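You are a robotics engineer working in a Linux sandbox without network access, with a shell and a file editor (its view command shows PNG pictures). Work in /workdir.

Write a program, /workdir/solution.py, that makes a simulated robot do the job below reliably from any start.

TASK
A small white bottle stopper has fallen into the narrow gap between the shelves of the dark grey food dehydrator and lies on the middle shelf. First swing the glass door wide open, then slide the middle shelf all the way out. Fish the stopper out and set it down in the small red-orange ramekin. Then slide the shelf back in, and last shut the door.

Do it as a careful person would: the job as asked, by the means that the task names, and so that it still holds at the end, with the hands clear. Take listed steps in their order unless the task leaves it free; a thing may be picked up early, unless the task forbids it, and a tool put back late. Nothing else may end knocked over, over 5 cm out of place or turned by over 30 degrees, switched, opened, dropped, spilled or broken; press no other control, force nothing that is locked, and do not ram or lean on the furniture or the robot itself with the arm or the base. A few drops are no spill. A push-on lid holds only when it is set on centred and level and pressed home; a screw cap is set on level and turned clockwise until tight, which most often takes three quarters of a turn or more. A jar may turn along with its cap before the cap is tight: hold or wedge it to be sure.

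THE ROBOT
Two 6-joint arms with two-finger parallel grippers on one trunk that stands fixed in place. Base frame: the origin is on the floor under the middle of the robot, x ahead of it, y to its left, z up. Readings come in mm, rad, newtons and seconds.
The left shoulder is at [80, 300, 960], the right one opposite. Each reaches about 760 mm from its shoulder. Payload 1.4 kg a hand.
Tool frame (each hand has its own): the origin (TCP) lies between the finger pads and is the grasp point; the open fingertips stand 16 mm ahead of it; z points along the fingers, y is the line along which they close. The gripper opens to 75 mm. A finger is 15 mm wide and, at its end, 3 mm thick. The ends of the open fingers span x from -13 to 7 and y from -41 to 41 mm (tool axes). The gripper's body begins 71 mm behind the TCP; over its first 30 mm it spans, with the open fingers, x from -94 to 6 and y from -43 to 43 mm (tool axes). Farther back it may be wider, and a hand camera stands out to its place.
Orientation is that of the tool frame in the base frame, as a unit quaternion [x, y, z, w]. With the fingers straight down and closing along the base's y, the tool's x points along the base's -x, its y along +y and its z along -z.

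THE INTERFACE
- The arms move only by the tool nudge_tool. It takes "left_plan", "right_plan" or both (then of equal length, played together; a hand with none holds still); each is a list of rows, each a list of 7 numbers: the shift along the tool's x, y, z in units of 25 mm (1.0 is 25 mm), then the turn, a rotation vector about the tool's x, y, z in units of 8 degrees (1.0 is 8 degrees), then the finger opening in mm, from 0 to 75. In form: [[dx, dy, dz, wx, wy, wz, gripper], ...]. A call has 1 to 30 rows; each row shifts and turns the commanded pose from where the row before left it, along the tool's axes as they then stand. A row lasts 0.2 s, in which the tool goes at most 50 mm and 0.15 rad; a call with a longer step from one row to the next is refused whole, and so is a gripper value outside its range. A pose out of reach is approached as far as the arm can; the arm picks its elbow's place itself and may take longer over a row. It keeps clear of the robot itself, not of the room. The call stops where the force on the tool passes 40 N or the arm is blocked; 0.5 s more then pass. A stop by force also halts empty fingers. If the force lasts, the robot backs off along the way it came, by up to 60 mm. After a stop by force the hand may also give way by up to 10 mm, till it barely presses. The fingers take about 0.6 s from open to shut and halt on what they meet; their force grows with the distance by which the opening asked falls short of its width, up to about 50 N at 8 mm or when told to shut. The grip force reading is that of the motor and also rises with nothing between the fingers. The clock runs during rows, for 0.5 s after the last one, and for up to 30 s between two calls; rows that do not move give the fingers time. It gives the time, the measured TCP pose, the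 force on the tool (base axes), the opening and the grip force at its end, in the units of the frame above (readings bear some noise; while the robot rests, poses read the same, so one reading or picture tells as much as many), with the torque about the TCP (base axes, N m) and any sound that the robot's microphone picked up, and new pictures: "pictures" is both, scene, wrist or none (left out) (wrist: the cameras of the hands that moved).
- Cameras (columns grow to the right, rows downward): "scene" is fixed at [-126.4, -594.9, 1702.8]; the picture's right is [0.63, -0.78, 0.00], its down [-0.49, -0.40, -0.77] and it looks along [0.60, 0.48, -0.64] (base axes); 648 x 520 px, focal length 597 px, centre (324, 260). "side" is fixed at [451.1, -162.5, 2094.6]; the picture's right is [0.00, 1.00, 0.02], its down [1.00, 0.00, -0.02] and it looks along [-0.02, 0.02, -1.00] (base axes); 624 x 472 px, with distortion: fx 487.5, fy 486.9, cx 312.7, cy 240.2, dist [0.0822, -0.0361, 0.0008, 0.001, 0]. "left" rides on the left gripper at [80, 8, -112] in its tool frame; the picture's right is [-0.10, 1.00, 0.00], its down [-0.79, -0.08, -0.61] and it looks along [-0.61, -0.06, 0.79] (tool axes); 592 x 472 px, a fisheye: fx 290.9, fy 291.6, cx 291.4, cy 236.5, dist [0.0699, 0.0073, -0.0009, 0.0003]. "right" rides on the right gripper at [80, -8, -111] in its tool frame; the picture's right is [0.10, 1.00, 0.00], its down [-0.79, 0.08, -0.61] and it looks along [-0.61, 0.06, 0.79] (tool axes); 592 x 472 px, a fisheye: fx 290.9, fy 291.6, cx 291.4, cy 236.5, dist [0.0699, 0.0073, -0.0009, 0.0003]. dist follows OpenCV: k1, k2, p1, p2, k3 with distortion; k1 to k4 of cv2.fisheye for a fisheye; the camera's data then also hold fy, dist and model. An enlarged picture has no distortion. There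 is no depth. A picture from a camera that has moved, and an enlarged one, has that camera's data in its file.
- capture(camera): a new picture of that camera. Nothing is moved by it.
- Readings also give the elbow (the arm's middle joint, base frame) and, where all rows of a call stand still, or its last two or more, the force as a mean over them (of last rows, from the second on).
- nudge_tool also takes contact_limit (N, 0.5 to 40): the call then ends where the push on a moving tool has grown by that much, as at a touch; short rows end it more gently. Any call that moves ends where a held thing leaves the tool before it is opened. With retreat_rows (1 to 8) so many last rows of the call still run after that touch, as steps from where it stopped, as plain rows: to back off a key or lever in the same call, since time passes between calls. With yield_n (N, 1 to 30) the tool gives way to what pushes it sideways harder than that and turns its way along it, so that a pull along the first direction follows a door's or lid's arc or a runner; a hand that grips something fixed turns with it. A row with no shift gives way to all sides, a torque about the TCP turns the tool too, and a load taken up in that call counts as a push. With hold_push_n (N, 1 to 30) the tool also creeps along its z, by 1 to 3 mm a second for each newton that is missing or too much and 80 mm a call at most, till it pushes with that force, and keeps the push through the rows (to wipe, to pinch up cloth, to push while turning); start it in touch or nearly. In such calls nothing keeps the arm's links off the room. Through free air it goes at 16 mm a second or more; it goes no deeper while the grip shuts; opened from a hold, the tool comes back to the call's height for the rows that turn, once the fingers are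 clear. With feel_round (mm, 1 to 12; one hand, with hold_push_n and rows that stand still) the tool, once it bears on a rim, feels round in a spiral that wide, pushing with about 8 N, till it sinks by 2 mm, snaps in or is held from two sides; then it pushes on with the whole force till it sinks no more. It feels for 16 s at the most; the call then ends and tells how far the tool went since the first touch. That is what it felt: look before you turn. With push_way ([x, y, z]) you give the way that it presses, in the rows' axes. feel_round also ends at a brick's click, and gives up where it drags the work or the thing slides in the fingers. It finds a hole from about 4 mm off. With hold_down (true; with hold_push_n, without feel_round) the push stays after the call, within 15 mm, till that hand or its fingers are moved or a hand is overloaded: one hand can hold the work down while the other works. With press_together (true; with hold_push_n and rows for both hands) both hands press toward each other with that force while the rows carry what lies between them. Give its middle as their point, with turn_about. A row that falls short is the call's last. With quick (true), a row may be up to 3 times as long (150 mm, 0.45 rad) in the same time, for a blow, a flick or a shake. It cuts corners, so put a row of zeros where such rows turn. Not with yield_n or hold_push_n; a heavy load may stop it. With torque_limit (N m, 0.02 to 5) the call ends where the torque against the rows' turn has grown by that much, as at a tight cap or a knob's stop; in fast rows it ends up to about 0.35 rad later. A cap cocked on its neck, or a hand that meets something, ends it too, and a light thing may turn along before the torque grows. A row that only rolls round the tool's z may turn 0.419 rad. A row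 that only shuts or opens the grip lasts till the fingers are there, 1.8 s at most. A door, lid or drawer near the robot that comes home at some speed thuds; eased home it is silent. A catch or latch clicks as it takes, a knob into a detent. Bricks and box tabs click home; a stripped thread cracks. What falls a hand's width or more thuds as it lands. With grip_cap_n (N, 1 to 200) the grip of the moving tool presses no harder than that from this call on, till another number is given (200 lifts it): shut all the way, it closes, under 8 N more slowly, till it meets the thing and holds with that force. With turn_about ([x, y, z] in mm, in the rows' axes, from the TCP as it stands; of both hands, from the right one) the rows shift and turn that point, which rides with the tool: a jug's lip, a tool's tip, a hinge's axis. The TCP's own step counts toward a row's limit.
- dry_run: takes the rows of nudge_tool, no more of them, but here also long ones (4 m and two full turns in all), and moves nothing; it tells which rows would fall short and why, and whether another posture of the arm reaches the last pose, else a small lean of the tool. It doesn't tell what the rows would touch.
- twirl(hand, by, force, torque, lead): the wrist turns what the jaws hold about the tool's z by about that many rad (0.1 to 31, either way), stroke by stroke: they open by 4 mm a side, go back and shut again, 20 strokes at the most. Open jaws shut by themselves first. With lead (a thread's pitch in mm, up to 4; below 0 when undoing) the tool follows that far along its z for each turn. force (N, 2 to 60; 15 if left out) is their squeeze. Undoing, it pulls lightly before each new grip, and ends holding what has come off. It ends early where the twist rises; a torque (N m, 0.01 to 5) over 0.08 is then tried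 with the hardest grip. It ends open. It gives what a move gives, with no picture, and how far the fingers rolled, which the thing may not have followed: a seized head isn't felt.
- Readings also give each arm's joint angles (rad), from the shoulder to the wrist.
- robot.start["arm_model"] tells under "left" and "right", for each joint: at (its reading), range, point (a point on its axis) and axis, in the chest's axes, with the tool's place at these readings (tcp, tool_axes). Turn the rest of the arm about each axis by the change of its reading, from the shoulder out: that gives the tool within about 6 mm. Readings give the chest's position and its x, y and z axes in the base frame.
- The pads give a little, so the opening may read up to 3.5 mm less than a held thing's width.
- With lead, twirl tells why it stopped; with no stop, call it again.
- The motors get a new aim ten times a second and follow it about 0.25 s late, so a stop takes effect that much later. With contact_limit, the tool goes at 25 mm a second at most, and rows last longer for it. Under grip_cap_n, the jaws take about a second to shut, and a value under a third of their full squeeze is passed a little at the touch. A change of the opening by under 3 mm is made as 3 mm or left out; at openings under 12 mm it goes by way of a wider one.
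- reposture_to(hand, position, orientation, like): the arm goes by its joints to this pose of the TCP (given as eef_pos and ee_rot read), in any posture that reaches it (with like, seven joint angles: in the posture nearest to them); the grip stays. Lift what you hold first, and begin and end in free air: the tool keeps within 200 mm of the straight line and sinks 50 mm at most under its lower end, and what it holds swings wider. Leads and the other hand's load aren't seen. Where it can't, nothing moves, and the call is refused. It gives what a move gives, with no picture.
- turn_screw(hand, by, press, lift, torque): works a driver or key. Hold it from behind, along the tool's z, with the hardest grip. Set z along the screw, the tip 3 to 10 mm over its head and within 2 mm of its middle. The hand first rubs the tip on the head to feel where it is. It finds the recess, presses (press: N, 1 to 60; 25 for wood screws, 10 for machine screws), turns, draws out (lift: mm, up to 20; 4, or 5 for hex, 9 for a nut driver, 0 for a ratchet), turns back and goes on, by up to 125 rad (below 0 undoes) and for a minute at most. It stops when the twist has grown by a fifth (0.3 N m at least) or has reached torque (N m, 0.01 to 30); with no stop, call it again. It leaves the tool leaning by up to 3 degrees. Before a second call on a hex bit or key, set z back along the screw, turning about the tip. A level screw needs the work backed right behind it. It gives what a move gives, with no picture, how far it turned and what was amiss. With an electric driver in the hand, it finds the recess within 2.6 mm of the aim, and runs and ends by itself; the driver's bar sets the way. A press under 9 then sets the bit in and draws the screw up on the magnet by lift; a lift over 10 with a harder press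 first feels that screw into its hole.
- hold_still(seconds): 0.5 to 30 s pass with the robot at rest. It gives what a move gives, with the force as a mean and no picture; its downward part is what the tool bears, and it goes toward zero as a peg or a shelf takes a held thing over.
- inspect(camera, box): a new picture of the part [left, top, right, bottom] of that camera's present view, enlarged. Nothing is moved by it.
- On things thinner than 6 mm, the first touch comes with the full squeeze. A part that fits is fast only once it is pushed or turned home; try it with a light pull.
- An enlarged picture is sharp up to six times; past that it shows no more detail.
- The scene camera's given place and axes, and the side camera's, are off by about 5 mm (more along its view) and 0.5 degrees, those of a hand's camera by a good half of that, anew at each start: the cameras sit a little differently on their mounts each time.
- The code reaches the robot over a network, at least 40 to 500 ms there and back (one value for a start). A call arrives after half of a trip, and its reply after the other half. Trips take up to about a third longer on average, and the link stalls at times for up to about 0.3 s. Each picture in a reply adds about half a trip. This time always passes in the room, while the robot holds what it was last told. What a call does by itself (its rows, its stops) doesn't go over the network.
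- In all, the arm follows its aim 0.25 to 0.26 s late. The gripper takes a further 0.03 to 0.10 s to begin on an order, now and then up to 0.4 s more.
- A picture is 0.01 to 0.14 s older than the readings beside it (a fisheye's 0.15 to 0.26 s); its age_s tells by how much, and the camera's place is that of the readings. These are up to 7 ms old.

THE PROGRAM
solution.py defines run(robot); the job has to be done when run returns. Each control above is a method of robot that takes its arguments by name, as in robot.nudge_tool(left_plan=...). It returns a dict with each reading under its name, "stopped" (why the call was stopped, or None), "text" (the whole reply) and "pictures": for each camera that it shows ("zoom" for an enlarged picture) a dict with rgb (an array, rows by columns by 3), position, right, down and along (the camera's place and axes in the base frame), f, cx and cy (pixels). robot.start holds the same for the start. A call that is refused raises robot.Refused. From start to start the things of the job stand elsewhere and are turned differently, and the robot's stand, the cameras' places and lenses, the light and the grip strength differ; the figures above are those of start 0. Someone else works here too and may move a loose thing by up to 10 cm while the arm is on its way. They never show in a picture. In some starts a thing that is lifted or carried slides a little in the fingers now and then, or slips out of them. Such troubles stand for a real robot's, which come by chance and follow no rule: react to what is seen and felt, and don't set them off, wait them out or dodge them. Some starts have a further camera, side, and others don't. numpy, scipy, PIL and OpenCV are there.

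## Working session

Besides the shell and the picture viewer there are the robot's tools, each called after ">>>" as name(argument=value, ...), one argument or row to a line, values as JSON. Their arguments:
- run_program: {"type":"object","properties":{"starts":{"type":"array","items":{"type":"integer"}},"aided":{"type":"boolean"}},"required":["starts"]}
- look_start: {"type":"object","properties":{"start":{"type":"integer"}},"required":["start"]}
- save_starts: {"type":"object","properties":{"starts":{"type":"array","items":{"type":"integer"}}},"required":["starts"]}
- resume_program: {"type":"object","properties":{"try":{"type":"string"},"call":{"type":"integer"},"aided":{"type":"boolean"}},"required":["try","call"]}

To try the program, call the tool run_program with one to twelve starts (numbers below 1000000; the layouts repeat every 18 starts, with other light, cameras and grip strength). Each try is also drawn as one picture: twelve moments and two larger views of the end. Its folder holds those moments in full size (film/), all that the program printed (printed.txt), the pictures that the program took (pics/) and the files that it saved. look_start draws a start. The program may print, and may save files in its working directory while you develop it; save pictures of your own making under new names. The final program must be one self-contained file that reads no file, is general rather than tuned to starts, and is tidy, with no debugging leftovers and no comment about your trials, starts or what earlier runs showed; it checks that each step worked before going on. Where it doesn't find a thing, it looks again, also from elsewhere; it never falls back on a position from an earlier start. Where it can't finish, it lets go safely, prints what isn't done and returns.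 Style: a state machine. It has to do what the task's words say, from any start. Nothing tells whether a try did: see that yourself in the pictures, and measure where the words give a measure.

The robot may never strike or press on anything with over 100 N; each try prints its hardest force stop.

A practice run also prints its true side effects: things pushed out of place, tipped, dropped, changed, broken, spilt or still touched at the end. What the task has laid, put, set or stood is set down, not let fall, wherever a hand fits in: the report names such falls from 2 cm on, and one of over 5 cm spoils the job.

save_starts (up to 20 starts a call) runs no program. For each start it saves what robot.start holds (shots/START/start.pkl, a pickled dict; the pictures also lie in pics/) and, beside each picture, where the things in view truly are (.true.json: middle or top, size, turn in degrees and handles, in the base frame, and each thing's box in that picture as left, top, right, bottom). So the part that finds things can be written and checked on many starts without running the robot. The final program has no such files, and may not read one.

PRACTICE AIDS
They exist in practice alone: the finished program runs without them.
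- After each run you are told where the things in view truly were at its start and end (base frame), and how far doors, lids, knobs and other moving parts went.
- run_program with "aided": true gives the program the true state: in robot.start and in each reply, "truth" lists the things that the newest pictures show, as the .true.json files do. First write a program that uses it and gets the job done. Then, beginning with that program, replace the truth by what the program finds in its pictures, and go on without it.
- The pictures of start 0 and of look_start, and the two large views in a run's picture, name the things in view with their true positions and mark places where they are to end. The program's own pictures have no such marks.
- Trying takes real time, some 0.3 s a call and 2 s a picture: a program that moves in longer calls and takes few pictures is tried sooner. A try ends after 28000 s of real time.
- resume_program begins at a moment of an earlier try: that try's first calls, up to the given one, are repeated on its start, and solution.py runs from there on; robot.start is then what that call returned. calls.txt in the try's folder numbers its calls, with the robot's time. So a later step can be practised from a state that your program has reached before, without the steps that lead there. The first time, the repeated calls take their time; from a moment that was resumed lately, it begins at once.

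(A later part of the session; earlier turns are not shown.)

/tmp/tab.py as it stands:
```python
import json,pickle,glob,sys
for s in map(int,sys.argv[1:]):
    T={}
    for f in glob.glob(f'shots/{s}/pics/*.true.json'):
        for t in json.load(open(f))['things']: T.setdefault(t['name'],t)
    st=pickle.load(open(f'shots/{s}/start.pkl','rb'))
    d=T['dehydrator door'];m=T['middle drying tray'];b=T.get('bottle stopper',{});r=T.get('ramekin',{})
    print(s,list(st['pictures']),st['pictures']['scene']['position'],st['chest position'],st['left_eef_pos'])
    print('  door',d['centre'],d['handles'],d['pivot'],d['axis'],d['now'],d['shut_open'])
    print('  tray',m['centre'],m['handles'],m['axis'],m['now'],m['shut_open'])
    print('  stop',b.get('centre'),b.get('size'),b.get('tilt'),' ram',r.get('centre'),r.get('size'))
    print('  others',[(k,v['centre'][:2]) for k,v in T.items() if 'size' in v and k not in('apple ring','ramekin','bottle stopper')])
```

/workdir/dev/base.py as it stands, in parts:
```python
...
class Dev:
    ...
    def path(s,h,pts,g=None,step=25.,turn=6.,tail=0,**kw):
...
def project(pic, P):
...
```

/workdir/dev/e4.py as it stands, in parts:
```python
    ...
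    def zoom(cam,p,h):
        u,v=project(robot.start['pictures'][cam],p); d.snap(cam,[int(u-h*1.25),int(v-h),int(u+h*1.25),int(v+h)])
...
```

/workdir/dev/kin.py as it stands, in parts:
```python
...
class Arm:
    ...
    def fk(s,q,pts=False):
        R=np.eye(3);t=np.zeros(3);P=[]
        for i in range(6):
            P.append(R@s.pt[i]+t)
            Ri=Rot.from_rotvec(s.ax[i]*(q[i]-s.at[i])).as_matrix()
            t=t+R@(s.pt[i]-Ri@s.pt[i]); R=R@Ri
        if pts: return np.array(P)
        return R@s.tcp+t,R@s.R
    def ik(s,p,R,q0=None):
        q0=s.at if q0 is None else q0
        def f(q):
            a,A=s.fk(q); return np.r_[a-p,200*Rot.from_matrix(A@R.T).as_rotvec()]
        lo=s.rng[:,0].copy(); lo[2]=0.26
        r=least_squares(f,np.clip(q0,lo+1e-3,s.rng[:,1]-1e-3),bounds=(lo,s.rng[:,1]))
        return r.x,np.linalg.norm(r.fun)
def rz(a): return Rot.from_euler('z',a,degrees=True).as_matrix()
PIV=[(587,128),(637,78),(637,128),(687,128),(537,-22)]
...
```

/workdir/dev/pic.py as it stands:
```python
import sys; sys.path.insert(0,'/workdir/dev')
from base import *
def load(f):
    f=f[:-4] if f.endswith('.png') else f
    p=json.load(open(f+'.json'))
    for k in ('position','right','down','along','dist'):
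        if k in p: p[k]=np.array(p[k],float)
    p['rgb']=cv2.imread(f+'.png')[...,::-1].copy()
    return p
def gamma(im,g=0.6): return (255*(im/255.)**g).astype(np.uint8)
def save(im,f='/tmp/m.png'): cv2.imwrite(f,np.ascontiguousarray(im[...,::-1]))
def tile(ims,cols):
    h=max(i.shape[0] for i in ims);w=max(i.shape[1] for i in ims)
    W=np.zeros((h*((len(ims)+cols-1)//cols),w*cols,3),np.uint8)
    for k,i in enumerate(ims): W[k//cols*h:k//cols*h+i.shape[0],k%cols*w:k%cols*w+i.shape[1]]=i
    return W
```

View /tmp/m.png

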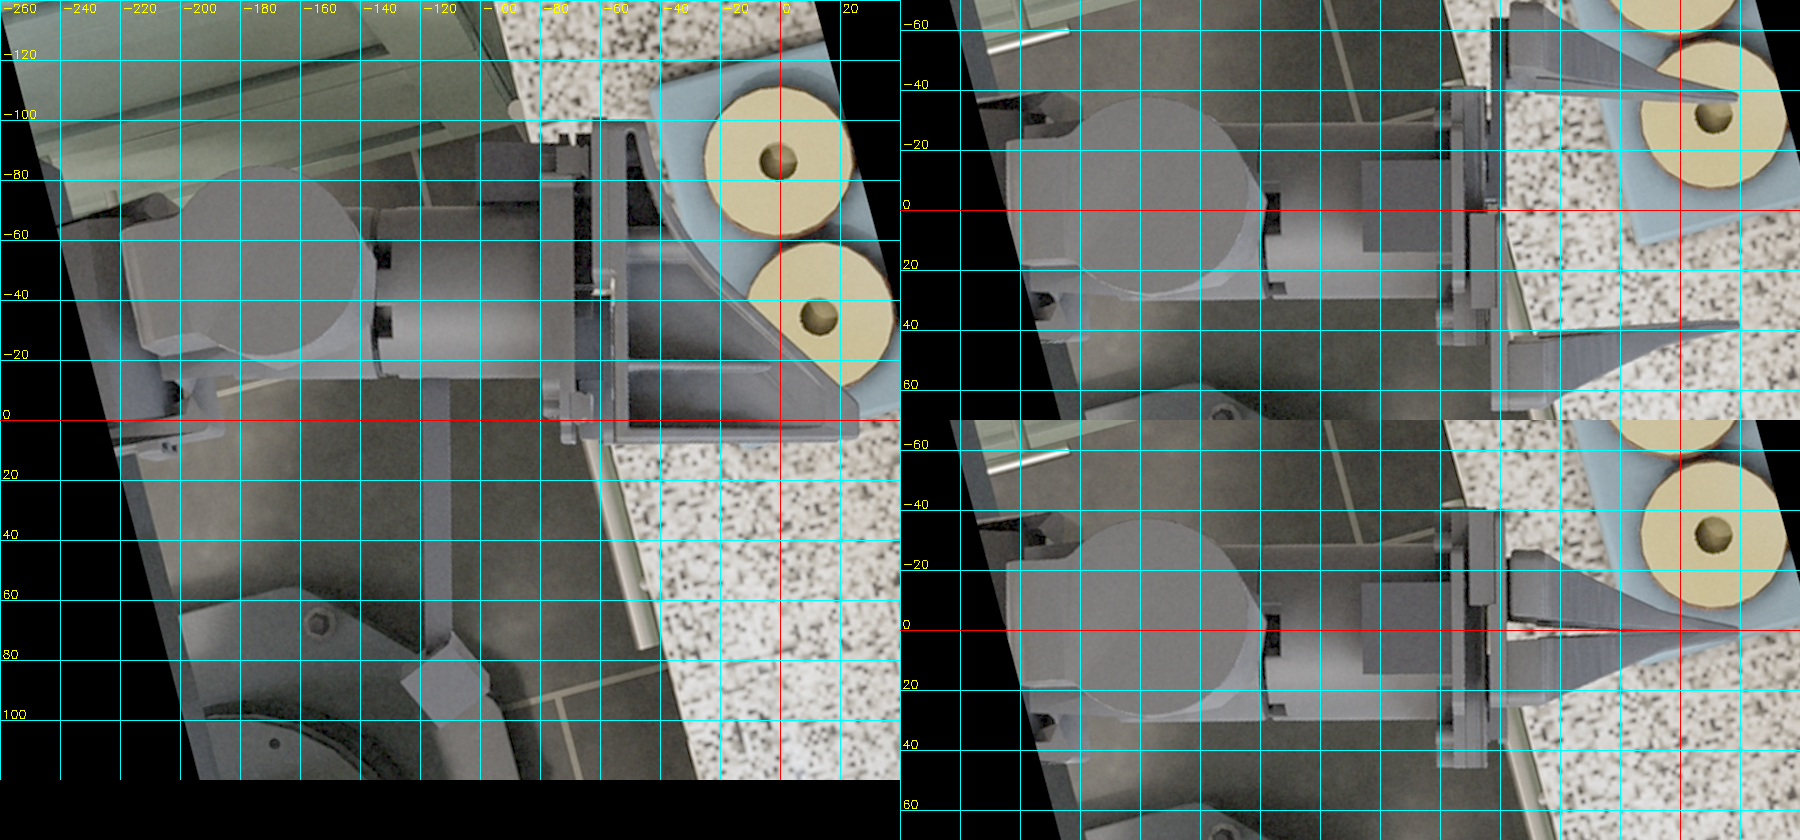

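View /tmp/m1.png

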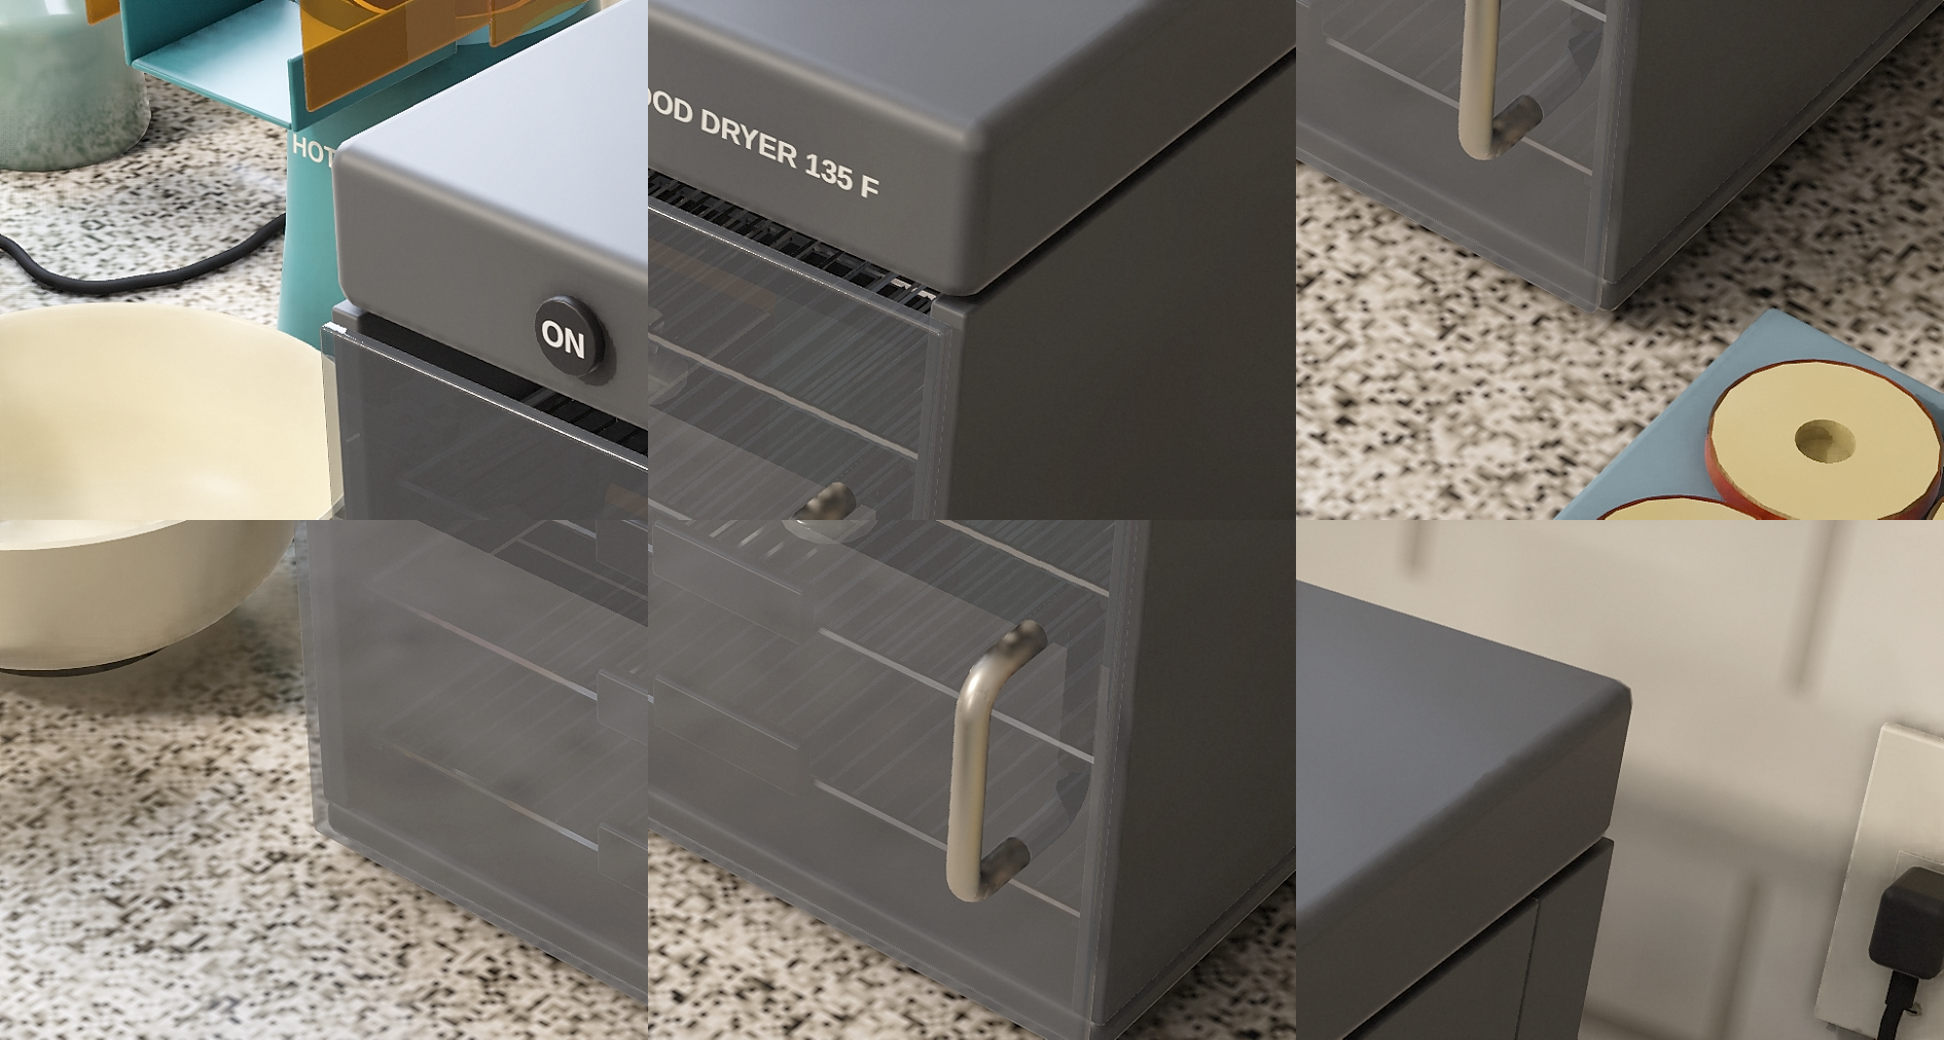

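```bash
cd /workdir; cat > dev/fit.py <<'E'
import numpy as np, cv2
from scipy.ndimage import gaussian_filter1d
from scipy.spatial.transform import Rotation as Rot
from base import project

def turn(v): return Rot.from_rotvec(v, degrees=True).as_matrix()

def brightness(pic):
    return np.log(pic['rgb'].astype(np.float32).mean(2) + 8)

def sample(image, uv):
    flat = uv.reshape(len(uv), -1, 2).astype(np.float32)
    return cv2.remap(image, flat[..., 0], flat[..., 1], cv2.INTER_LINEAR,
                     borderMode=cv2.BORDER_CONSTANT, borderValue=np.nan).reshape(uv.shape[:-1])

def line(a, b, polarity=0, piece=25.):
    a, b = np.array(a, float), np.array(b, float)
    n = max(1, round(np.linalg.norm(b - a) / piece))
    p = np.linspace(a, b, n + 1)
    return np.c_[p[:-1], p[1:], np.full(n, polarity)]

class Fit: pass

def align(pic, image, place, polarity, x0, spread, centre=None, search=None, soft=0.03, blur=1.0, fine=1.0):
    """place(x) -> (S,2,3).  polarity +1: brighter on the left of the segment's direction (as seen)."""
    x0 = np.array(x0, float); spread = np.array(spread, float)
    centre = x0 if centre is None else centre
    search = spread if search is None else search
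    ends = project(pic, place(x0))
    run = ends[:, 1] - ends[:, 0]
    length = np.linalg.norm(run, axis=1) + 1e-9
    normal = np.c_[run[:, 1], -run[:, 0]] / length[:, None]
    J = np.stack([((project(pic, place(x0 + d * 0.01)) - ends).mean(1) * normal).sum(1) * 100
                  for d in np.diag(spread)], 1)
    scale = search / spread
    reach = np.clip(2.5 * np.percentile(np.linalg.norm(J * scale, axis=1), 80), 6 * fine, 90)
    step = 0.25
    d = np.arange(-reach - 3, reach + 3, step)
    along = ends[:, None, 0] + run[:, None] * np.linspace(.05, .95, 10)[:, None]
    strips = sample(image, along[:, :, None] + normal[:, None, None] * d[:, None])
    slope = gaussian_filter1d(strips, blur / step, axis=2, order=1, truncate=2.5) * (2.5 * blur / step)
    mean = slope.mean(1)
    seen = np.isfinite(mean) & (length > 2.5)[:, None]
    mean = np.where(seen, np.where(polarity[:, None] == 0, abs(mean), mean * polarity[:, None]), 0)
    strength = mean / np.sqrt(np.nan_to_num(slope ** 2).mean(1) + soft ** 2)
    peak = np.zeros_like(seen)
    peak[:, 1:-1] = (mean[:, 1:-1] > mean[:, :-2]) & (mean[:, 1:-1] >= mean[:, 2:]) & seen[:, :-2] & seen[:, 2:]
    strength = np.where(peak, np.maximum(strength, 0) ** 2, 0)
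    top = np.argsort(-strength, 1)[:, :max(4, int(reach / 3))]
    at, power = d[top], np.take_along_axis(strength, top, 1)
    S = np.arange(len(J))
    home = (centre - x0) / spread
    def tables(width):
        pull = power[:, None] * np.exp(-0.5 * ((d[None, :, None] - at[:, None]) / width) ** 2)
        return pull.max(2), np.take_along_axis(at, pull.argmax(2), 1)
    def cells(Z): return np.clip(np.rint((Z @ J.T - d[0]) / step), 0, len(d) - 1).astype(int)
    def merit(Z, table): return table[S, cells(Z)].sum(1) - 0.25 * ((Z - home) ** 2).sum(1)
    Z = np.random.default_rng(0).normal(size=(6000, len(x0))) * scale * 1.2
    Z[0] = 0
    widths = np.geomspace(max(reach / 10, 1.5 * fine), fine, 5)
    for keep, width in zip((300, 300, 150, 80, 40), widths):
        table, target = tables(width)
        Z = Z[np.argsort(-merit(Z, table))[:keep]]
        for _ in range(3):
            c = cells(Z); w = table[S, c] / width ** 2
            H = np.einsum('bs,si,sj->bij', w, J, J, optimize=True) + 0.5 * np.eye(len(x0))
            Z = np.linalg.solve(H, ((w * target[S, c]) @ J + 0.5 * home)[..., None])[..., 0]
    best = merit(Z, table).argmax()
    c = cells(Z[best])
    f = Fit(); f.x = x0 + Z[best] * spread; f.support = table[S, c]; f.seen = seen[S, c]
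    f.merit = merit(Z[best:best+1], table)[0]
    f.quality = f.support.sum() / max(f.seen.sum(), 1)
    f.sigma = np.sqrt(np.diag(np.linalg.inv(H[best]))) * spread
    f.resid = target[S, c] - J @ Z[best]
    return f

def draw(pic, segs, f=None, g=0.7, k=1):
    im = (255 * (pic['rgb'] / 255.) ** g).astype(np.uint8)
    if k != 1: im = cv2.resize(im, None, fx=k, fy=k, interpolation=cv2.INTER_CUBIC)
    uv = (project(pic, segs) + .5) * k - .5
    for i, (a, b) in enumerate(uv):
        if not np.isfinite([a, b]).all() or abs(np.array([a, b])).max() > 5000: continue
        col = (0, 255, 255) if f is None else ((0, 255, 0) if f.support[i] > .35 else (255, 0, 0) if f.seen[i] else (0, 0, 255))
        a, b = a + (b - a) * .25, a + (b - a) * .75
        cv2.line(im, tuple(np.rint(a * 16).astype(int)), tuple(np.rint(b * 16).astype(int)), col, 1, cv2.LINE_AA, 4)
    return im
E
cat > /tmp/a.py <<'E'
import sys; sys.path.insert(0,'/workdir/dev')
from pic import *; from fit import *
P=load('runs/005_start0/pics/002_zoom')
O=np.array([587,128,914.])
r=1.7
M=np.vstack([line([12,2-r,285-r],[298,2-r,285-r],1),line([305-r,-5,285-r],[305-r,-291,285-r],1),line([305,-298,228],[305,-298,20],1),line([305-r,-298+r,278],[305-r,-298+r,242],1),
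  line([5+r,2-r,242],[5+r,2-r,278],1), line([300,-298,1],[10,-298,1],1)])
segs=M[:,:6].reshape(-1,2,3)+O
def place(x): return (segs-P['position'])@turn(x[3:]).T+P['position']+x[:3]
sp=[6,6,6,.5,.5,.5]
f=align(P,brightness(P),place,M[:,6],np.zeros(6),sp)
f=align(P,brightness(P),place,M[:,6],f.x,sp,centre=np.zeros(6),search=np.array(sp)/10)
np.set_printoptions(precision=2); print(f.x,f.quality,f.resid)
x=f.x
save(draw(P,place(x),f,k=2),'/tmp/m1.png')
import glob
fs=sorted(glob.glob('runs/005_start0/pics/*zoom.png'))
def rect(fl,org,eu,ev,ur,vr,k=4):
    uu,vv=np.meshgrid(np.arange(ur[0],ur[1],np.sign(ur[1]-ur[0])/k),np.arange(vr[0],vr[1],np.sign(vr[1]-vr[0])/k))
    W=O+org+uu[...,None]*np.array(eu)+vv[...,None]*np.array(ev)
    out=np.zeros(uu.shape+(3,),np.uint8)
    for fn in fl:
        Q=load(fn); uv=project(Q,(W-P['position'])@turn(x[3:]).T+P['position']+x[:3]).astype(np.float32)
        im=cv2.remap(Q['rgb'],uv[...,0],uv[...,1],cv2.INTER_CUBIC); m=(uv.min(-1)>2)&(uv[...,0]<645)&(uv[...,1]<517)
        out[m]=gamma(im,.6)[m]
    for u in range(min(ur)//10*10,max(ur),10):
        c=int(abs(u-ur[0])*k)
        for v in range(min(vr)//10*10,max(vr),10):
            cv2.circle(out,(c,int(abs(v-vr[0])*k)),1,(255,0,0) if (u%50 or v%50) else (0,255,0),-1)
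        if u%20==0: cv2.putText(out,str(u),(c-10,12),0,.4,(0,0,255))
    for v in range(min(vr)//20*20,max(vr),20): cv2.putText(out,str(v),(0,int(abs(v-vr[0])*k)+4),0,.4,(0,0,255))
    return out
save(rect(fs[:6],[-3,0,0],[0,1,0],[0,0,1],(20,-320),(300,-20)))
E
python3 /tmp/a.py
```

```text
[ 0.33  0.45 -5.78  0.19 -0.02 -0.04] 0.684367564614357 [ 0.06 -0.41 -0.39 -0.61 -0.58 -0.05 -0.03 -0.    0.02  0.04  0.07  0.17  0.18 -0.05  0.21  0.22 -0.02 -0.01  0.    0.01  0.02  0.04  0.28  0.02  0.02  0.01  0.01 -0.24 -0.5  -0.25  0.03  0.27  0.49
  0.77  0.05  2.58 -0.39  0.65  0.93 -0.79  3.75 -0.47  4.07 -0.15]
```

View /tmp/m1.png

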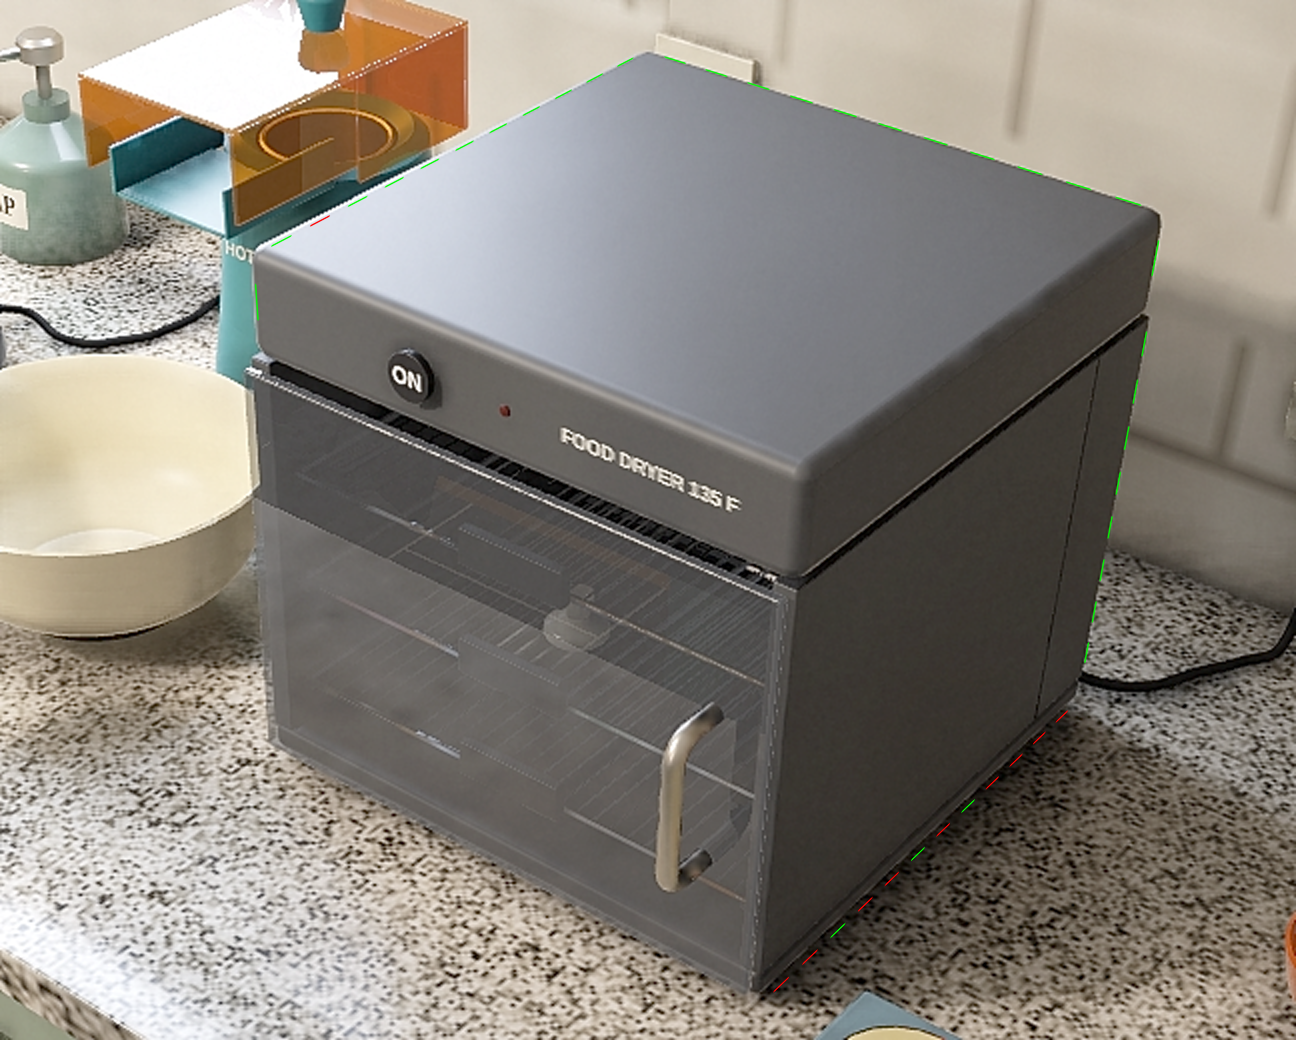

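View /tmp/m.png

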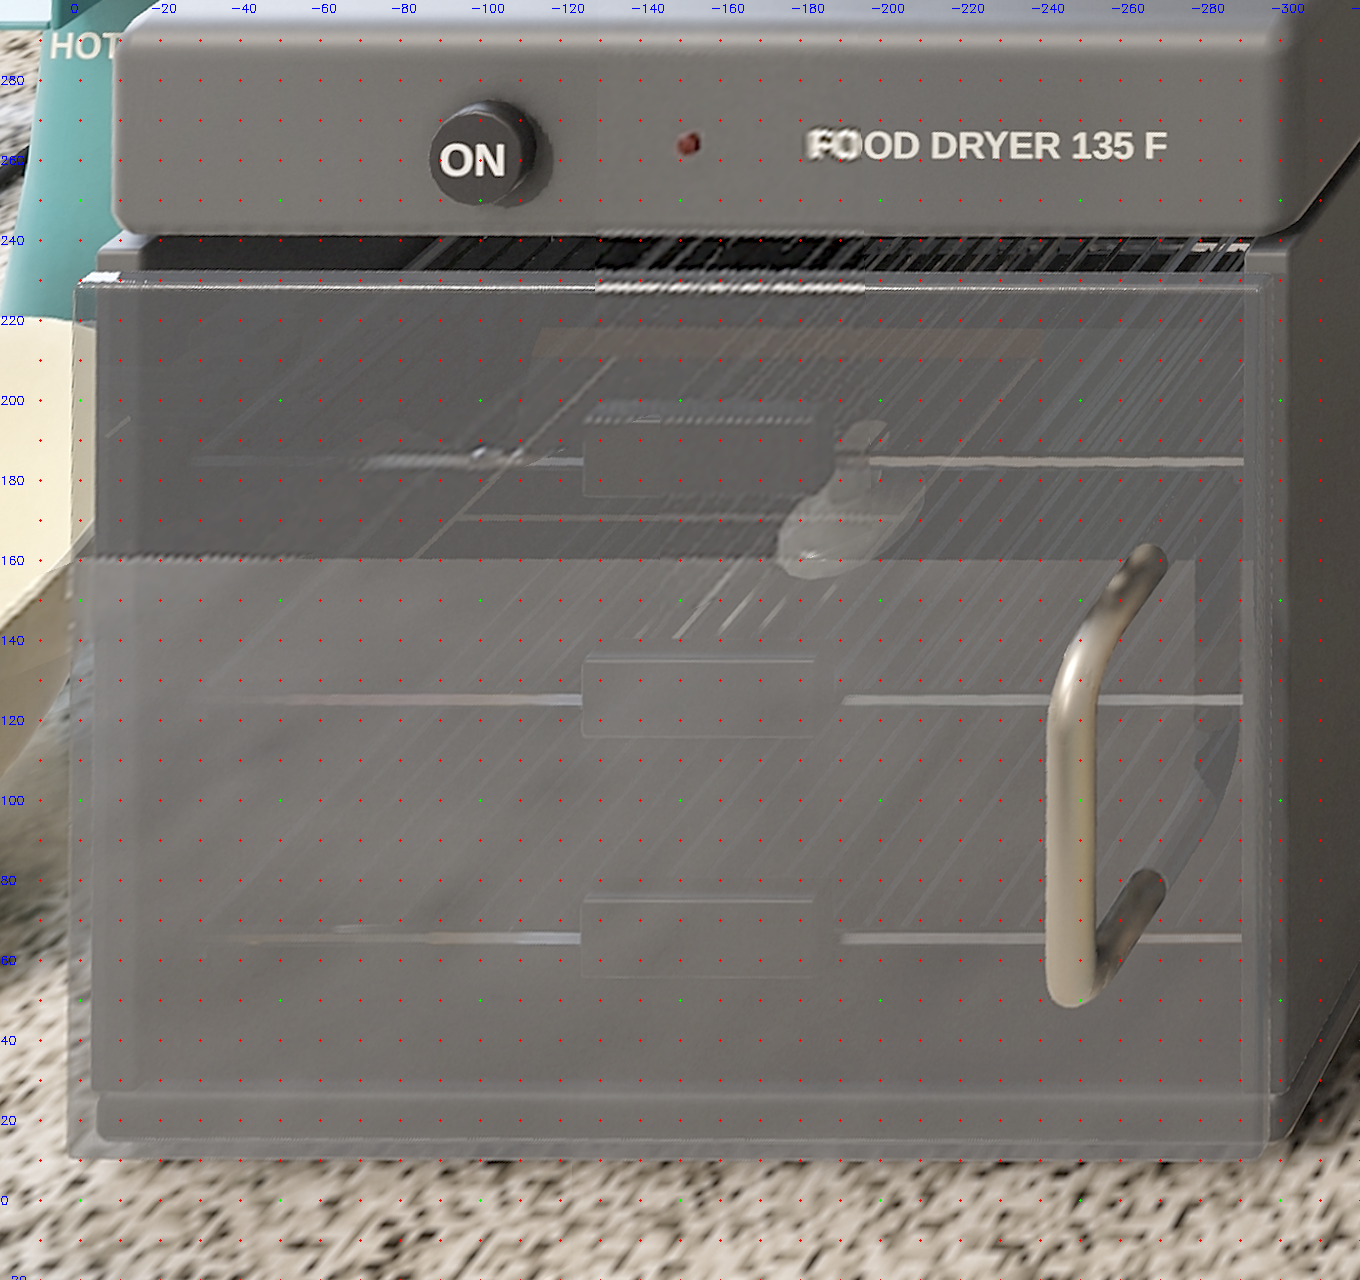

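```bash
cd /workdir; cat > dev/clear.py <<'E'
import sys; sys.path.insert(0,'/workdir/dev')
from kin import *
def hand_pts(g,side='right'):
    P=[]
    Z=[16,5,-10,-20,-30,-42,-50,-62]; top=[-9,-18,-32,-42,-52,-70,-94,-94]; th=[3,4.5,8,12,17,23,26,27]
    for z in np.arange(16,-63,-4.):
        t=np.interp(-z,-np.array(Z),top); w=np.interp(-z,-np.array(Z),th)
        for x in np.linspace(t,7,max(3,int((7-t)/6))):
            for s in(-1,1):
                P+= [(x,s*g/2,z),(x,s*(g/2+w),z)]
    F=np.array(P);P=[]
    for x in np.linspace(-94,7,12):
        for y in np.linspace(-45,45,11):
            P+=[(x,y,-68),(x,y,-85)]
    for z in np.arange(-90,-215,-10):
        for a in np.arange(0,360,20): P.append((-44+33*np.cos(np.radians(a)),33*np.sin(np.radians(a)),z))
    for x in np.arange(-130,-60,10):
        for a in np.arange(0,360,20): P.append((x,35*np.sin(np.radians(a)),-170+35*np.cos(np.radians(a))))
    B=np.array(P);P=[]
    y0=-8 if side=='right' else 8
    for x in np.arange(-15,80,8):
        for dy in(-5,5):
            for dz in(-5,5): P.append((x,y0+dy,-119+dz))
    Rc=Rot.from_euler('y',-37.7,degrees=True).as_matrix()
    for a in(-11,0,11):
        for b in(-11,0,11):
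            for c in(-11,0,11): P.append(np.array([87,y0,-120.5])+Rc@[a,b,c])
    return F,B,np.array(P)
def box(P,lo,hi):
    d=np.maximum(np.array(lo)-P,P-np.array(hi))
    return np.linalg.norm(np.maximum(d,0),axis=1)+np.minimum(d.max(1),0)
def obstacles(P,th,out):
    D=P@rz(-th)
    o={'glass':box(D,[-3,-296,10],[3,0,230]),
       'handle':np.min([box(D,[-36,-273,75],[-26,-263,165]),box(D,[-36,-273,75],[0,-263,85]),box(D,[-36,-273,155],[0,-263,165])],0),
       'body':box(P,[5,-298,0],[305,2,285]),
       'tray':np.minimum(box(P,[15-out,-285,108],[265-out,-11,112]),box(P,[7-out,-178,108],[15-out,-118,128])),
       'counter':box(P,[-185,-900,-900],[600,900,0]),'board':box(P,[-130,-503,0],[40,-333,18]),
       'bowl':box(P,[-50,77,0],[160,287,91]),'cup':box(P,[-143,466,0],[-71,538,130])}
    if out==0: del o['tray']
    return o
ARMS={s:Arm(s) for s in('left','right')}
def check(pv,side,p,R,g,th,out=0,q0=None):
    O=np.r_[pv,914.]; A=ARMS[side]
    q,e=A.ik(O+p,R,q0); J=A.fk(q,True)-O
    parts=dict(zip(('finger','body','cam'),[x@R.T+p for x in hand_pts(g,side)]))
    res={}
    for n,P in parts.items():
        for k,d in obstacles(P,th,out).items(): res[n+'-'+k]=d.min()
    L=np.vstack([np.linspace(J[1],J[2],8),np.linspace(J[2],J[3],12),np.linspace(J[3],J[4],4)])
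    for k,d in obstacles(L,th,out).items(): res['arm-'+k]=d.min()-38
    return q,e,res
def show(tag,pv,side,p,R,g,th,out=0,lim=30):
    q,e,res=check(pv,side,np.array(p,float),R,g,th,out)
    print(f'{tag:22s}',pv,np.round(q,2).tolist(),'MISS %.0f'%e if e>1 else '',{k:round(v) for k,v in res.items() if v<lim})
def H(th,out=31,r=268,z=120): return rz(-th)@[-out,-r,z]
if __name__=='__main__':
    A=tool_axes
    for pv in (PIV[0],PIV[3],PIV[4]):
        for pi in (15,):
            show('look',pv,'right',H(0)-[110,0,0],A(0,pi),60,0)
            show('grasp',pv,'right',H(0),A(0,pi),50,0)
            for th,hd,pi in((40,0,15),(45,0,15),(45,-5,15),(50,-5,15),(45,0,25)):
                show(f'release {th} {hd} {pi}',pv,'right',H(th),A(hd,pi),32,th,lim=15)
            show('back',pv,'right',H(45)-[55,0,0],A(0,15),32,45)
            show('round',pv,'right',H(45,35,360),A(5,35),0,45,lim=50)
            show('round',pv,'right',H(45,0,365),A(10,40),0,45,lim=50)
            show('round',pv,'right',H(45,-85,360),A(25,35),0,45,lim=50)
            show('in',pv,'right',H(45,-85,250),A(40,25),0,45,lim=50)
            for th,hd in((55,50),(70,55),(90,60),(110,62),(114,62)):
                show(f'push {th}',pv,'right',H(th,-23,250),A(hd,22),0,th)
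E
python3 dev/clear.py
```

```text
look                   (587, 128) [0.59, -0.17, 2.29, -0.24, 2.14, 0.17]  {}
grasp                  (587, 128) [0.43, 0.2, 1.93, -0.27, 1.99, 0.12]  {'finger-glass': 10, 'finger-handle': 20, 'finger-body': 18}
release 40 0 15        (587, 128) [0.93, -0.1, 2.2, -0.11, 2.45, 0.33]  {'finger-glass': 2, 'finger-handle': 8}
release 45 0 15        (587, 128) [1.0, -0.07, 2.17, -0.06, 2.52, 0.38]  {'finger-glass': 2, 'finger-handle': 7}
release 45 -5 15       (587, 128) [1.02, -0.02, 2.1, 0.04, 2.62, 0.48]  {'finger-glass': 2, 'finger-handle': 8}
release 50 -5 15       (587, 128) [1.09, 0.02, 2.04, 0.12, 2.67, 0.56]  {'finger-glass': 2, 'finger-handle': 7}
release 45 0 25        (587, 128) [0.96, -0.03, 1.98, 0.31, 2.41, 0.54]  {'finger-glass': 2, 'finger-handle': 4}
back                   (587, 128) [1.17, -0.16, 2.21, 0.12, 2.66, 0.54]  {}
round                  (587, 128) [0.94, -0.35, 2.11, 0.62, 2.24, 0.58]  {}
round                  (587, 128) [0.73, -0.37, 2.1, 0.62, 1.99, 0.38]  {'finger-glass': 38, 'body-glass': 47}
round                  (587, 128) [0.28, -0.35, 2.16, 0.38, 1.44, -0.09]  {}
in                     (587, 128) [0.33, -0.03, 2.02, 0.04, 1.24, -0.16]  {'body-glass': 33, 'body-handle': 43}
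push 55                (587, 128) [0.58, -0.15, 2.18, -0.06, 1.3, -0.11]  {'finger-glass': -2, 'finger-handle': 9, 'body-glass': 0}
push 70                (587, 128) [0.76, -0.12, 2.15, -0.08, 1.38, -0.08]  {'finger-glass': 6, 'finger-handle': 15, 'body-glass': 4}
push 90                (587, 128) [0.94, 0.07, 1.97, -0.09, 1.47, -0.04]  {'finger-glass': 3, 'finger-handle': 18, 'body-glass': 23}
push 110               (587, 128) [1.04, 0.36, 1.62, -0.02, 1.53, -0.02]  {'finger-glass': 2, 'finger-handle': 20}
push 114               (587, 128) [1.05, 0.43, 1.53, 0.0, 1.54, -0.01]  {'finger-glass': 2, 'finger-handle': 20}
look                   (687, 128) [0.44, 0.16, 1.97, -0.27, 2.0, 0.12]  {}
grasp                  (687, 128) [0.34, 0.54, 1.46, -0.15, 1.9, 0.09]  {'finger-glass': 10, 'finger-handle': 20, 'finger-body': 18}
release 40 0 15        (687, 128) [0.71, 0.16, 1.96, -0.21, 2.25, 0.22]  {'finger-glass': 2, 'finger-handle': 8}
release 45 0 15        (687, 128) [0.77, 0.16, 1.95, -0.18, 2.31, 0.25]  {'finger-glass': 2, 'finger-handle': 7}
release 45 -5 15       (687, 128) [0.8, 0.2, 1.9, -0.12, 2.41, 0.31]  {'finger-glass': 2, 'finger-handle': 8}
release 50 -5 15       (687, 128) [0.86, 0.22, 1.87, -0.08, 2.47, 0.34]  {'finger-glass': 2, 'finger-handle': 7}
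release 45 0 25        (687, 128) [0.74, 0.2, 1.75, 0.19, 2.23, 0.37]  {'finger-glass': 2, 'finger-handle': 4}
back                   (687, 128) [0.89, 0.02, 2.09, -0.14, 2.42, 0.31]  {}
round                  (687, 128) [0.67, -0.1, 1.95, 0.42, 2.04, 0.36]  {}
round                  (687, 128) [0.51, -0.06, 1.87, 0.49, 1.83, 0.22]  {'finger-glass': 38, 'body-glass': 47}
round                  (687, 128) [0.2, 0.03, 1.85, 0.32, 1.38, -0.14]  {}
in                     (687, 128) [0.25, 0.33, 1.6, 0.11, 1.17, -0.2]  {'body-glass': 33, 'body-handle': 43}
push 55                (687, 128) [0.43, 0.18, 1.84, -0.03, 1.17, -0.17]  {'finger-glass': -2, 'finger-handle': 9, 'body-glass': 0}
push 70                (687, 128) [0.58, 0.18, 1.84, -0.04, 1.22, -0.15]  {'finger-glass': 6, 'finger-handle': 15, 'body-glass': 4}
push 90                (687, 128) [0.75, 0.32, 1.67, -0.02, 1.29, -0.12]  {'finger-glass': 3, 'finger-handle': 18, 'body-glass': 23}
push 110               (687, 128) [0.86, 0.6, 1.26, 0.1, 1.36, -0.08]  {'finger-glass': 2, 'finger-handle': 20}
push 114               (687, 128) [0.87, 0.67, 1.14, 0.15, 1.38, -0.08]  {'finger-glass': 2, 'finger-handle': 20}
look                   (537, -22) [0.05, -0.62, 2.58, -0.12, 1.62, 0.01]  {}
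grasp                  (537, -22) [0.03, -0.12, 2.27, -0.31, 1.6, 0.01]  {'finger-glass': 10, 'finger-handle': 20, 'finger-body': 18}
release 40 0 15        (537, -22) [0.61, -0.76, 2.61, 0.04, 2.16, 0.18]  {'finger-glass': 2, 'finger-handle': 8}
release 45 0 15        (537, -22) [0.76, -0.76, 2.59, 0.09, 2.3, 0.24]  {'finger-glass': 2, 'finger-handle': 7}
release 45 -5 15       (537, -22) [0.81, -0.7, 2.56, 0.11, 2.43, 0.32]  {'finger-glass': 2, 'finger-handle': 8}
release 50 -5 15       (537, -22) [0.94, -0.66, 2.53, 0.18, 2.55, 0.41]  {'finger-glass': 2, 'finger-handle': 7}
release 45 0 25        (537, -22) [0.69, -0.66, 2.42, 0.36, 2.19, 0.34]  {'finger-glass': 2, 'finger-handle': 4}
back                   (537, -22) [1.06, -0.91, 2.59, 0.4, 2.58, 0.44]  {}
round                  (537, -22) [0.42, -0.96, 2.37, 0.8, 1.84, 0.19]  {}
round                  (537, -22) [0.02, -0.82, 2.3, 0.8, 1.45, -0.1]  {'finger-glass': 38, 'body-glass': 47}
round                  (537, -22) [-0.43, -0.48, 2.19, 0.68, 0.9, -0.59]  {}
in                     (537, -22) [-0.17, -0.26, 2.18, 0.27, 0.81, -0.46]  {'body-glass': 33, 'body-handle': 43}
push 55                (537, -22) [0.05, -0.55, 2.4, 0.26, 0.83, -0.38]  {'finger-glass': -2, 'finger-handle': 9, 'body-glass': 0}
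push 70                (537, -22) [0.33, -0.64, 2.46, 0.22, 0.99, -0.27]  {'finger-glass': 6, 'finger-handle': 15, 'body-glass': 4}
push 90                (537, -22) [0.71, -0.52, 2.42, 0.07, 1.26, -0.13]  {'finger-glass': 3, 'finger-handle': 18, 'body-glass': 23}
push 110               (537, -22) [0.92, -0.22, 2.24, -0.06, 1.42, -0.06]  {'finger-glass': 2, 'finger-handle': 20}
push 114               (537, -22) [0.94, -0.15, 2.19, -0.08, 1.44, -0.05]  {'finger-glass': 2, 'finger-handle': 20}
```

>>> save_starts(
  starts=[18,19,20,21,22,23,24,25,26,27,28,29,30,31,32,33,34,35],
)

```text
shots/18: start.pkl, pics/000_scene.true.json, pics/000_right.true.json, pics/000_left.true.json, pics/000_side.true.json
shots/19: start.pkl, pics/000_scene.true.json, pics/000_right.true.json, pics/000_left.true.json, pics/000_side.true.json
shots/20: start.pkl, pics/000_scene.true.json, pics/000_right.true.json, pics/000_left.true.json, pics/000_side.true.json
shots/21: start.pkl, pics/000_scene.true.json, pics/000_right.true.json, pics/000_left.true.json, pics/000_side.true.json
shots/22: start.pkl, pics/000_scene.true.json, pics/000_right.true.json, pics/000_left.true.json, pics/000_side.true.json
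shots/23: start.pkl, pics/000_scene.true.json, pics/000_right.true.json, pics/000_left.true.json, pics/000_side.true.json
shots/24: start.pkl, pics/000_scene.true.json, pics/000_right.true.json, pics/000_left.true.json, pics/000_side.true.json
shots/25: start.pkl, pics/000_scene.true.json, pics/000_right.true.json, pics/000_left.true.json, pics/000_side.true.json
shots/26: start.pkl, pics/000_scene.true.json, pics/000_right.true.json, pics/000_left.true.json, pics/000_side.true.json
shots/27: start.pkl, pics/000_scene.true.json, pics/000_right.true.json, pics/000_left.true.json, pics/000_side.true.json
shots/28: start.pkl, pics/000_scene.true.json, pics/000_right.true.json, pics/000_left.true.json
shots/29: start.pkl, pics/000_scene.true.json, pics/000_right.true.json, pics/000_left.true.json, pics/000_side.true.json
shots/30: start.pkl, pics/000_scene.true.json, pics/000_right.true.json, pics/000_left.true.json, pics/000_side.true.json
shots/31: start.pkl, pics/000_scene.true.json, pics/000_right.true.json, pics/000_left.true.json, pics/000_side.true.json
shots/32: start.pkl, pics/000_scene.true.json, pics/000_right.true.json, pics/000_left.true.json, pics/000_side.true.json
shots/33: start.pkl, pics/000_scene.true.json, pics/000_right.true.json, pics/000_left.true.json, pics/000_side.true.json
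shots/34: start.pkl, pics/000_scene.true.json, pics/000_right.true.json, pics/000_left.true.json, pics/000_side.true.json
shots/35: start.pkl, pics/000_scene.true.json, pics/000_right.true.json, pics/000_left.true.json, pics/000_side.true.json
```

```bash
cd /workdir; python3 /tmp/tab.py $(seq 18 35) | grep -v -e tray -e others | paste - - - | sed -e 's/\[0.0, 0.0, -1.0\].*110.0\]//' -e "s/'scene', 'right', 'left'//" -e 's/\[32.0, 32.0, 24.0\]//' -e 's/\[90.0, 88.0, 43.0\]//' -e 's/\.0//g' | cut -c1-220
```

```text
18 [, 'side'] [-261.4  826.9 1772.4] [0.1, -0, 960.1] [305.5, 300.2, 885.6]	  door [586, -24, 1034] [[556, -140, 1034]] [587, 128, 914] 	  stop [647, -20, 1038]  0  ram [761, -391, 935] 
19 [, 'side'] [ -89.6 -573.2 1773.8] [-0, 0.1, 959.9] [307.7, 297.8, 885.9]	  door [586, -24, 1034] [[556, -140, 1034]] [587, 128, 914] 	  stop [647, -20, 1038]  0  ram [785, -424, 935] 
20 [, 'side'] [  34.7 -597.6 1762.7] [0.1, -0, 960.1] [305.6, 302.7, 885.3]	  door [586, -24, 1034] [[556, -140, 1034]] [587, 128, 914] 	  stop [647, -20, 1038]  0  ram [796, -313, 935] 
21 [, 'side'] [   5.3 -572.2 1706.8] [0.2, 0.1, 960.1] [400.2, 302, 893.3]	  door [636, -74, 1034] [[606, -190, 1034]] [637, 78, 914] 	  stop [697, -70, 1038]  0  ram [767, -318, 935] 
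22 [, 'side'] [  28.1 -705.9 1738.6] [0.1, -0.1, 960.1] [397.6, 299.8, 885.8]	  door [636, -74, 1034] [[606, -190, 1034]] [637, 78, 914] 	  stop [697, -70, 1038]  0  ram [795, -441, 935] 
23 [, 'side'] [  73.4 -507.3 1820.3] [0.1, -0.2, 960] [396.8, 298.9, 886]	  door [636, -24, 1034] [[606, -140, 1034]] [637, 128, 914] 	  stop [697, -20, 1038]  0  ram [823, -312, 935] 
24 [, 'side'] [ -90.1 -548.6 1658.7] [0, 0.1, 960.1] [307, 299.5, 887.6]	  door [586, -24, 1034] [[556, -140, 1034]] [587, 128, 914] 	  stop [647, -20, 1038]  0  ram [762, -275, 935] 
25 [, 'side'] [-141.1 -576.4 1635.6] [0, 0.1, 960.1] [305.7, 300.7, 885.2]	  door [586, -24, 1034] [[556, -140, 1034]] [587, 128, 914] 	  stop [647, -20, 1038]  0  ram [718, -327, 935] 
26 [, 'side'] [   4.4 -649.7 1755.4] [-0.1, -0, 960] [307.6, 298, 885]	  door [586, -24, 1034] [[556, -140, 1034]] [587, 128, 914] 	  stop [647, -20, 1038]  0  ram [785, -376, 935] 
27 [, 'side'] [ -46.3 -487.  1757.4] [-0.1, 0.1, 959.9] [306.3, 302.6, 884.1]	  door [586, -24, 1034] [[556, -140, 1034]] [587, 128, 914] 	  stop [647, -20, 1038]  0  ram [793, -282, 935] 
28 [] [ 444.6   98.6 2077.6] [0, -0.1, 959.9] [302.4, 299.3, 888.3]	  door [586, -24, 1034] [[556, -140, 1034]] [587, 128, 914] 	  stop [647, -20, 1038]  0  ram [791, -356, 935] 
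29 [, 'side'] [ -83.1 -628.1 1734.7] [0.1, -0.1, 960] [306.9, 302.3, 885.2]	  door [586, -24, 1034] [[556, -140, 1034]] [587, 128, 914] 	  stop [647, -20, 1038]  0  ram [785, -412, 935] 
30 [, 'side'] [-101.4 -598.2 1723.6] [-0, 0.2, 960.2] [304.6, 299.7, 888]	  door [586, -24, 1034] [[556, -140, 1034]] [587, 128, 914] 	  stop [647, -20, 1038]  0  ram [788, -390, 935] 
31 [, 'side'] [ 124.1 -690.1 1750.6] [0.1, -0.1, 960.2] [398.3, 297, 886.7]	  door [636, -24, 1034] [[606, -140, 1034]] [637, 128, 914] 	  stop [697, -20, 1038]  0  ram [815, -399, 935] 
32 [, 'side'] [  43.3 -684.9 1673.4] [-0, 0, 960] [304.7, 300.1, 889.7]	  door [586, -24, 1034] [[556, -140, 1034]] [587, 128, 914] 	  stop [647, -20, 1038]  0  ram [725, -314, 935] 
33 [, 'side'] [-117.2  849.9 1873.6] [0.1, 0, 960.1] [306.4, 302.8, 885]	  door [586, -24, 1034] [[556, -140, 1034]] [587, 128, 914] 	  stop [647, -20, 1038]  0  ram [739, -407, 935] 
34 [, 'side'] [ -68.8 -526.3 1706.3] [-0, -0, 959.9] [398.1, 299.4, 884.9]	  door [686, -24, 1034] [[656, -140, 1034]] [687, 128, 914] 	  stop [747, -20, 1038]  0  ram [816, -400, 935] 
35 [, 'side'] [ -82.3 -551.8 1920. ] [-0, 0.2, 959.9] [293.1, 376.4, 884.8]	  door [536, -174, 1034] [[506, -290, 1034]] [537, -22, 914] 	  stop [597, -170, 1038]  0  ram [743, -518, 935] 
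```

>>> save_starts(
  starts=[36,37,38,39,40,41,42,43,44,45,46,47,48,49,50,51,52,53,54,55],
)

```text
shots/36: start.pkl, pics/000_scene.true.json, pics/000_right.true.json, pics/000_left.true.json, pics/000_side.true.json
shots/37: start.pkl, pics/000_scene.true.json, pics/000_right.true.json, pics/000_left.true.json, pics/000_side.true.json
shots/38: start.pkl, pics/000_scene.true.json, pics/000_right.true.json, pics/000_left.true.json, pics/000_side.true.json
shots/39: start.pkl, pics/000_scene.true.json, pics/000_right.true.json, pics/000_left.true.json, pics/000_side.true.json
shots/40: start.pkl, pics/000_scene.true.json, pics/000_right.true.json, pics/000_left.true.json, pics/000_side.true.json
shots/41: start.pkl, pics/000_scene.true.json, pics/000_right.true.json, pics/000_left.true.json, pics/000_side.true.json
shots/42: start.pkl, pics/000_scene.true.json, pics/000_right.true.json, pics/000_left.true.json, pics/000_side.true.json
shots/43: start.pkl, pics/000_scene.true.json, pics/000_right.true.json, pics/000_left.true.json, pics/000_side.true.json
shots/44: start.pkl, pics/000_scene.true.json, pics/000_right.true.json, pics/000_left.true.json
shots/45: start.pkl, pics/000_scene.true.json, pics/000_right.true.json, pics/000_left.true.json, pics/000_side.true.json
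shots/46: start.pkl, pics/000_scene.true.json, pics/000_right.true.json, pics/000_left.true.json, pics/000_side.true.json
shots/47: start.pkl, pics/000_scene.true.json, pics/000_right.true.json, pics/000_left.true.json, pics/000_side.true.json
shots/48: start.pkl, pics/000_scene.true.json, pics/000_right.true.json, pics/000_left.true.json, pics/000_side.true.json
shots/49: start.pkl, pics/000_scene.true.json, pics/000_right.true.json, pics/000_left.true.json, pics/000_side.true.json
shots/50: start.pkl, pics/000_scene.true.json, pics/000_right.true.json, pics/000_left.true.json, pics/000_side.true.json
shots/51: start.pkl, pics/000_scene.true.json, pics/000_right.true.json, pics/000_left.true.json, pics/000_side.true.json
shots/52: start.pkl, pics/000_scene.true.json, pics/000_right.true.json, pics/000_left.true.json, pics/000_side.true.json
shots/53: start.pkl, pics/000_scene.true.json, pics/000_right.true.json, pics/000_left.true.json, pics/000_side.true.json
shots/54: start.pkl, pics/000_scene.true.json, pics/000_right.true.json, pics/000_left.true.json, pics/000_side.true.json
shots/55: start.pkl, pics/000_scene.true.json, pics/000_right.true.json, pics/000_left.true.json, pics/000_side.true.json
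```

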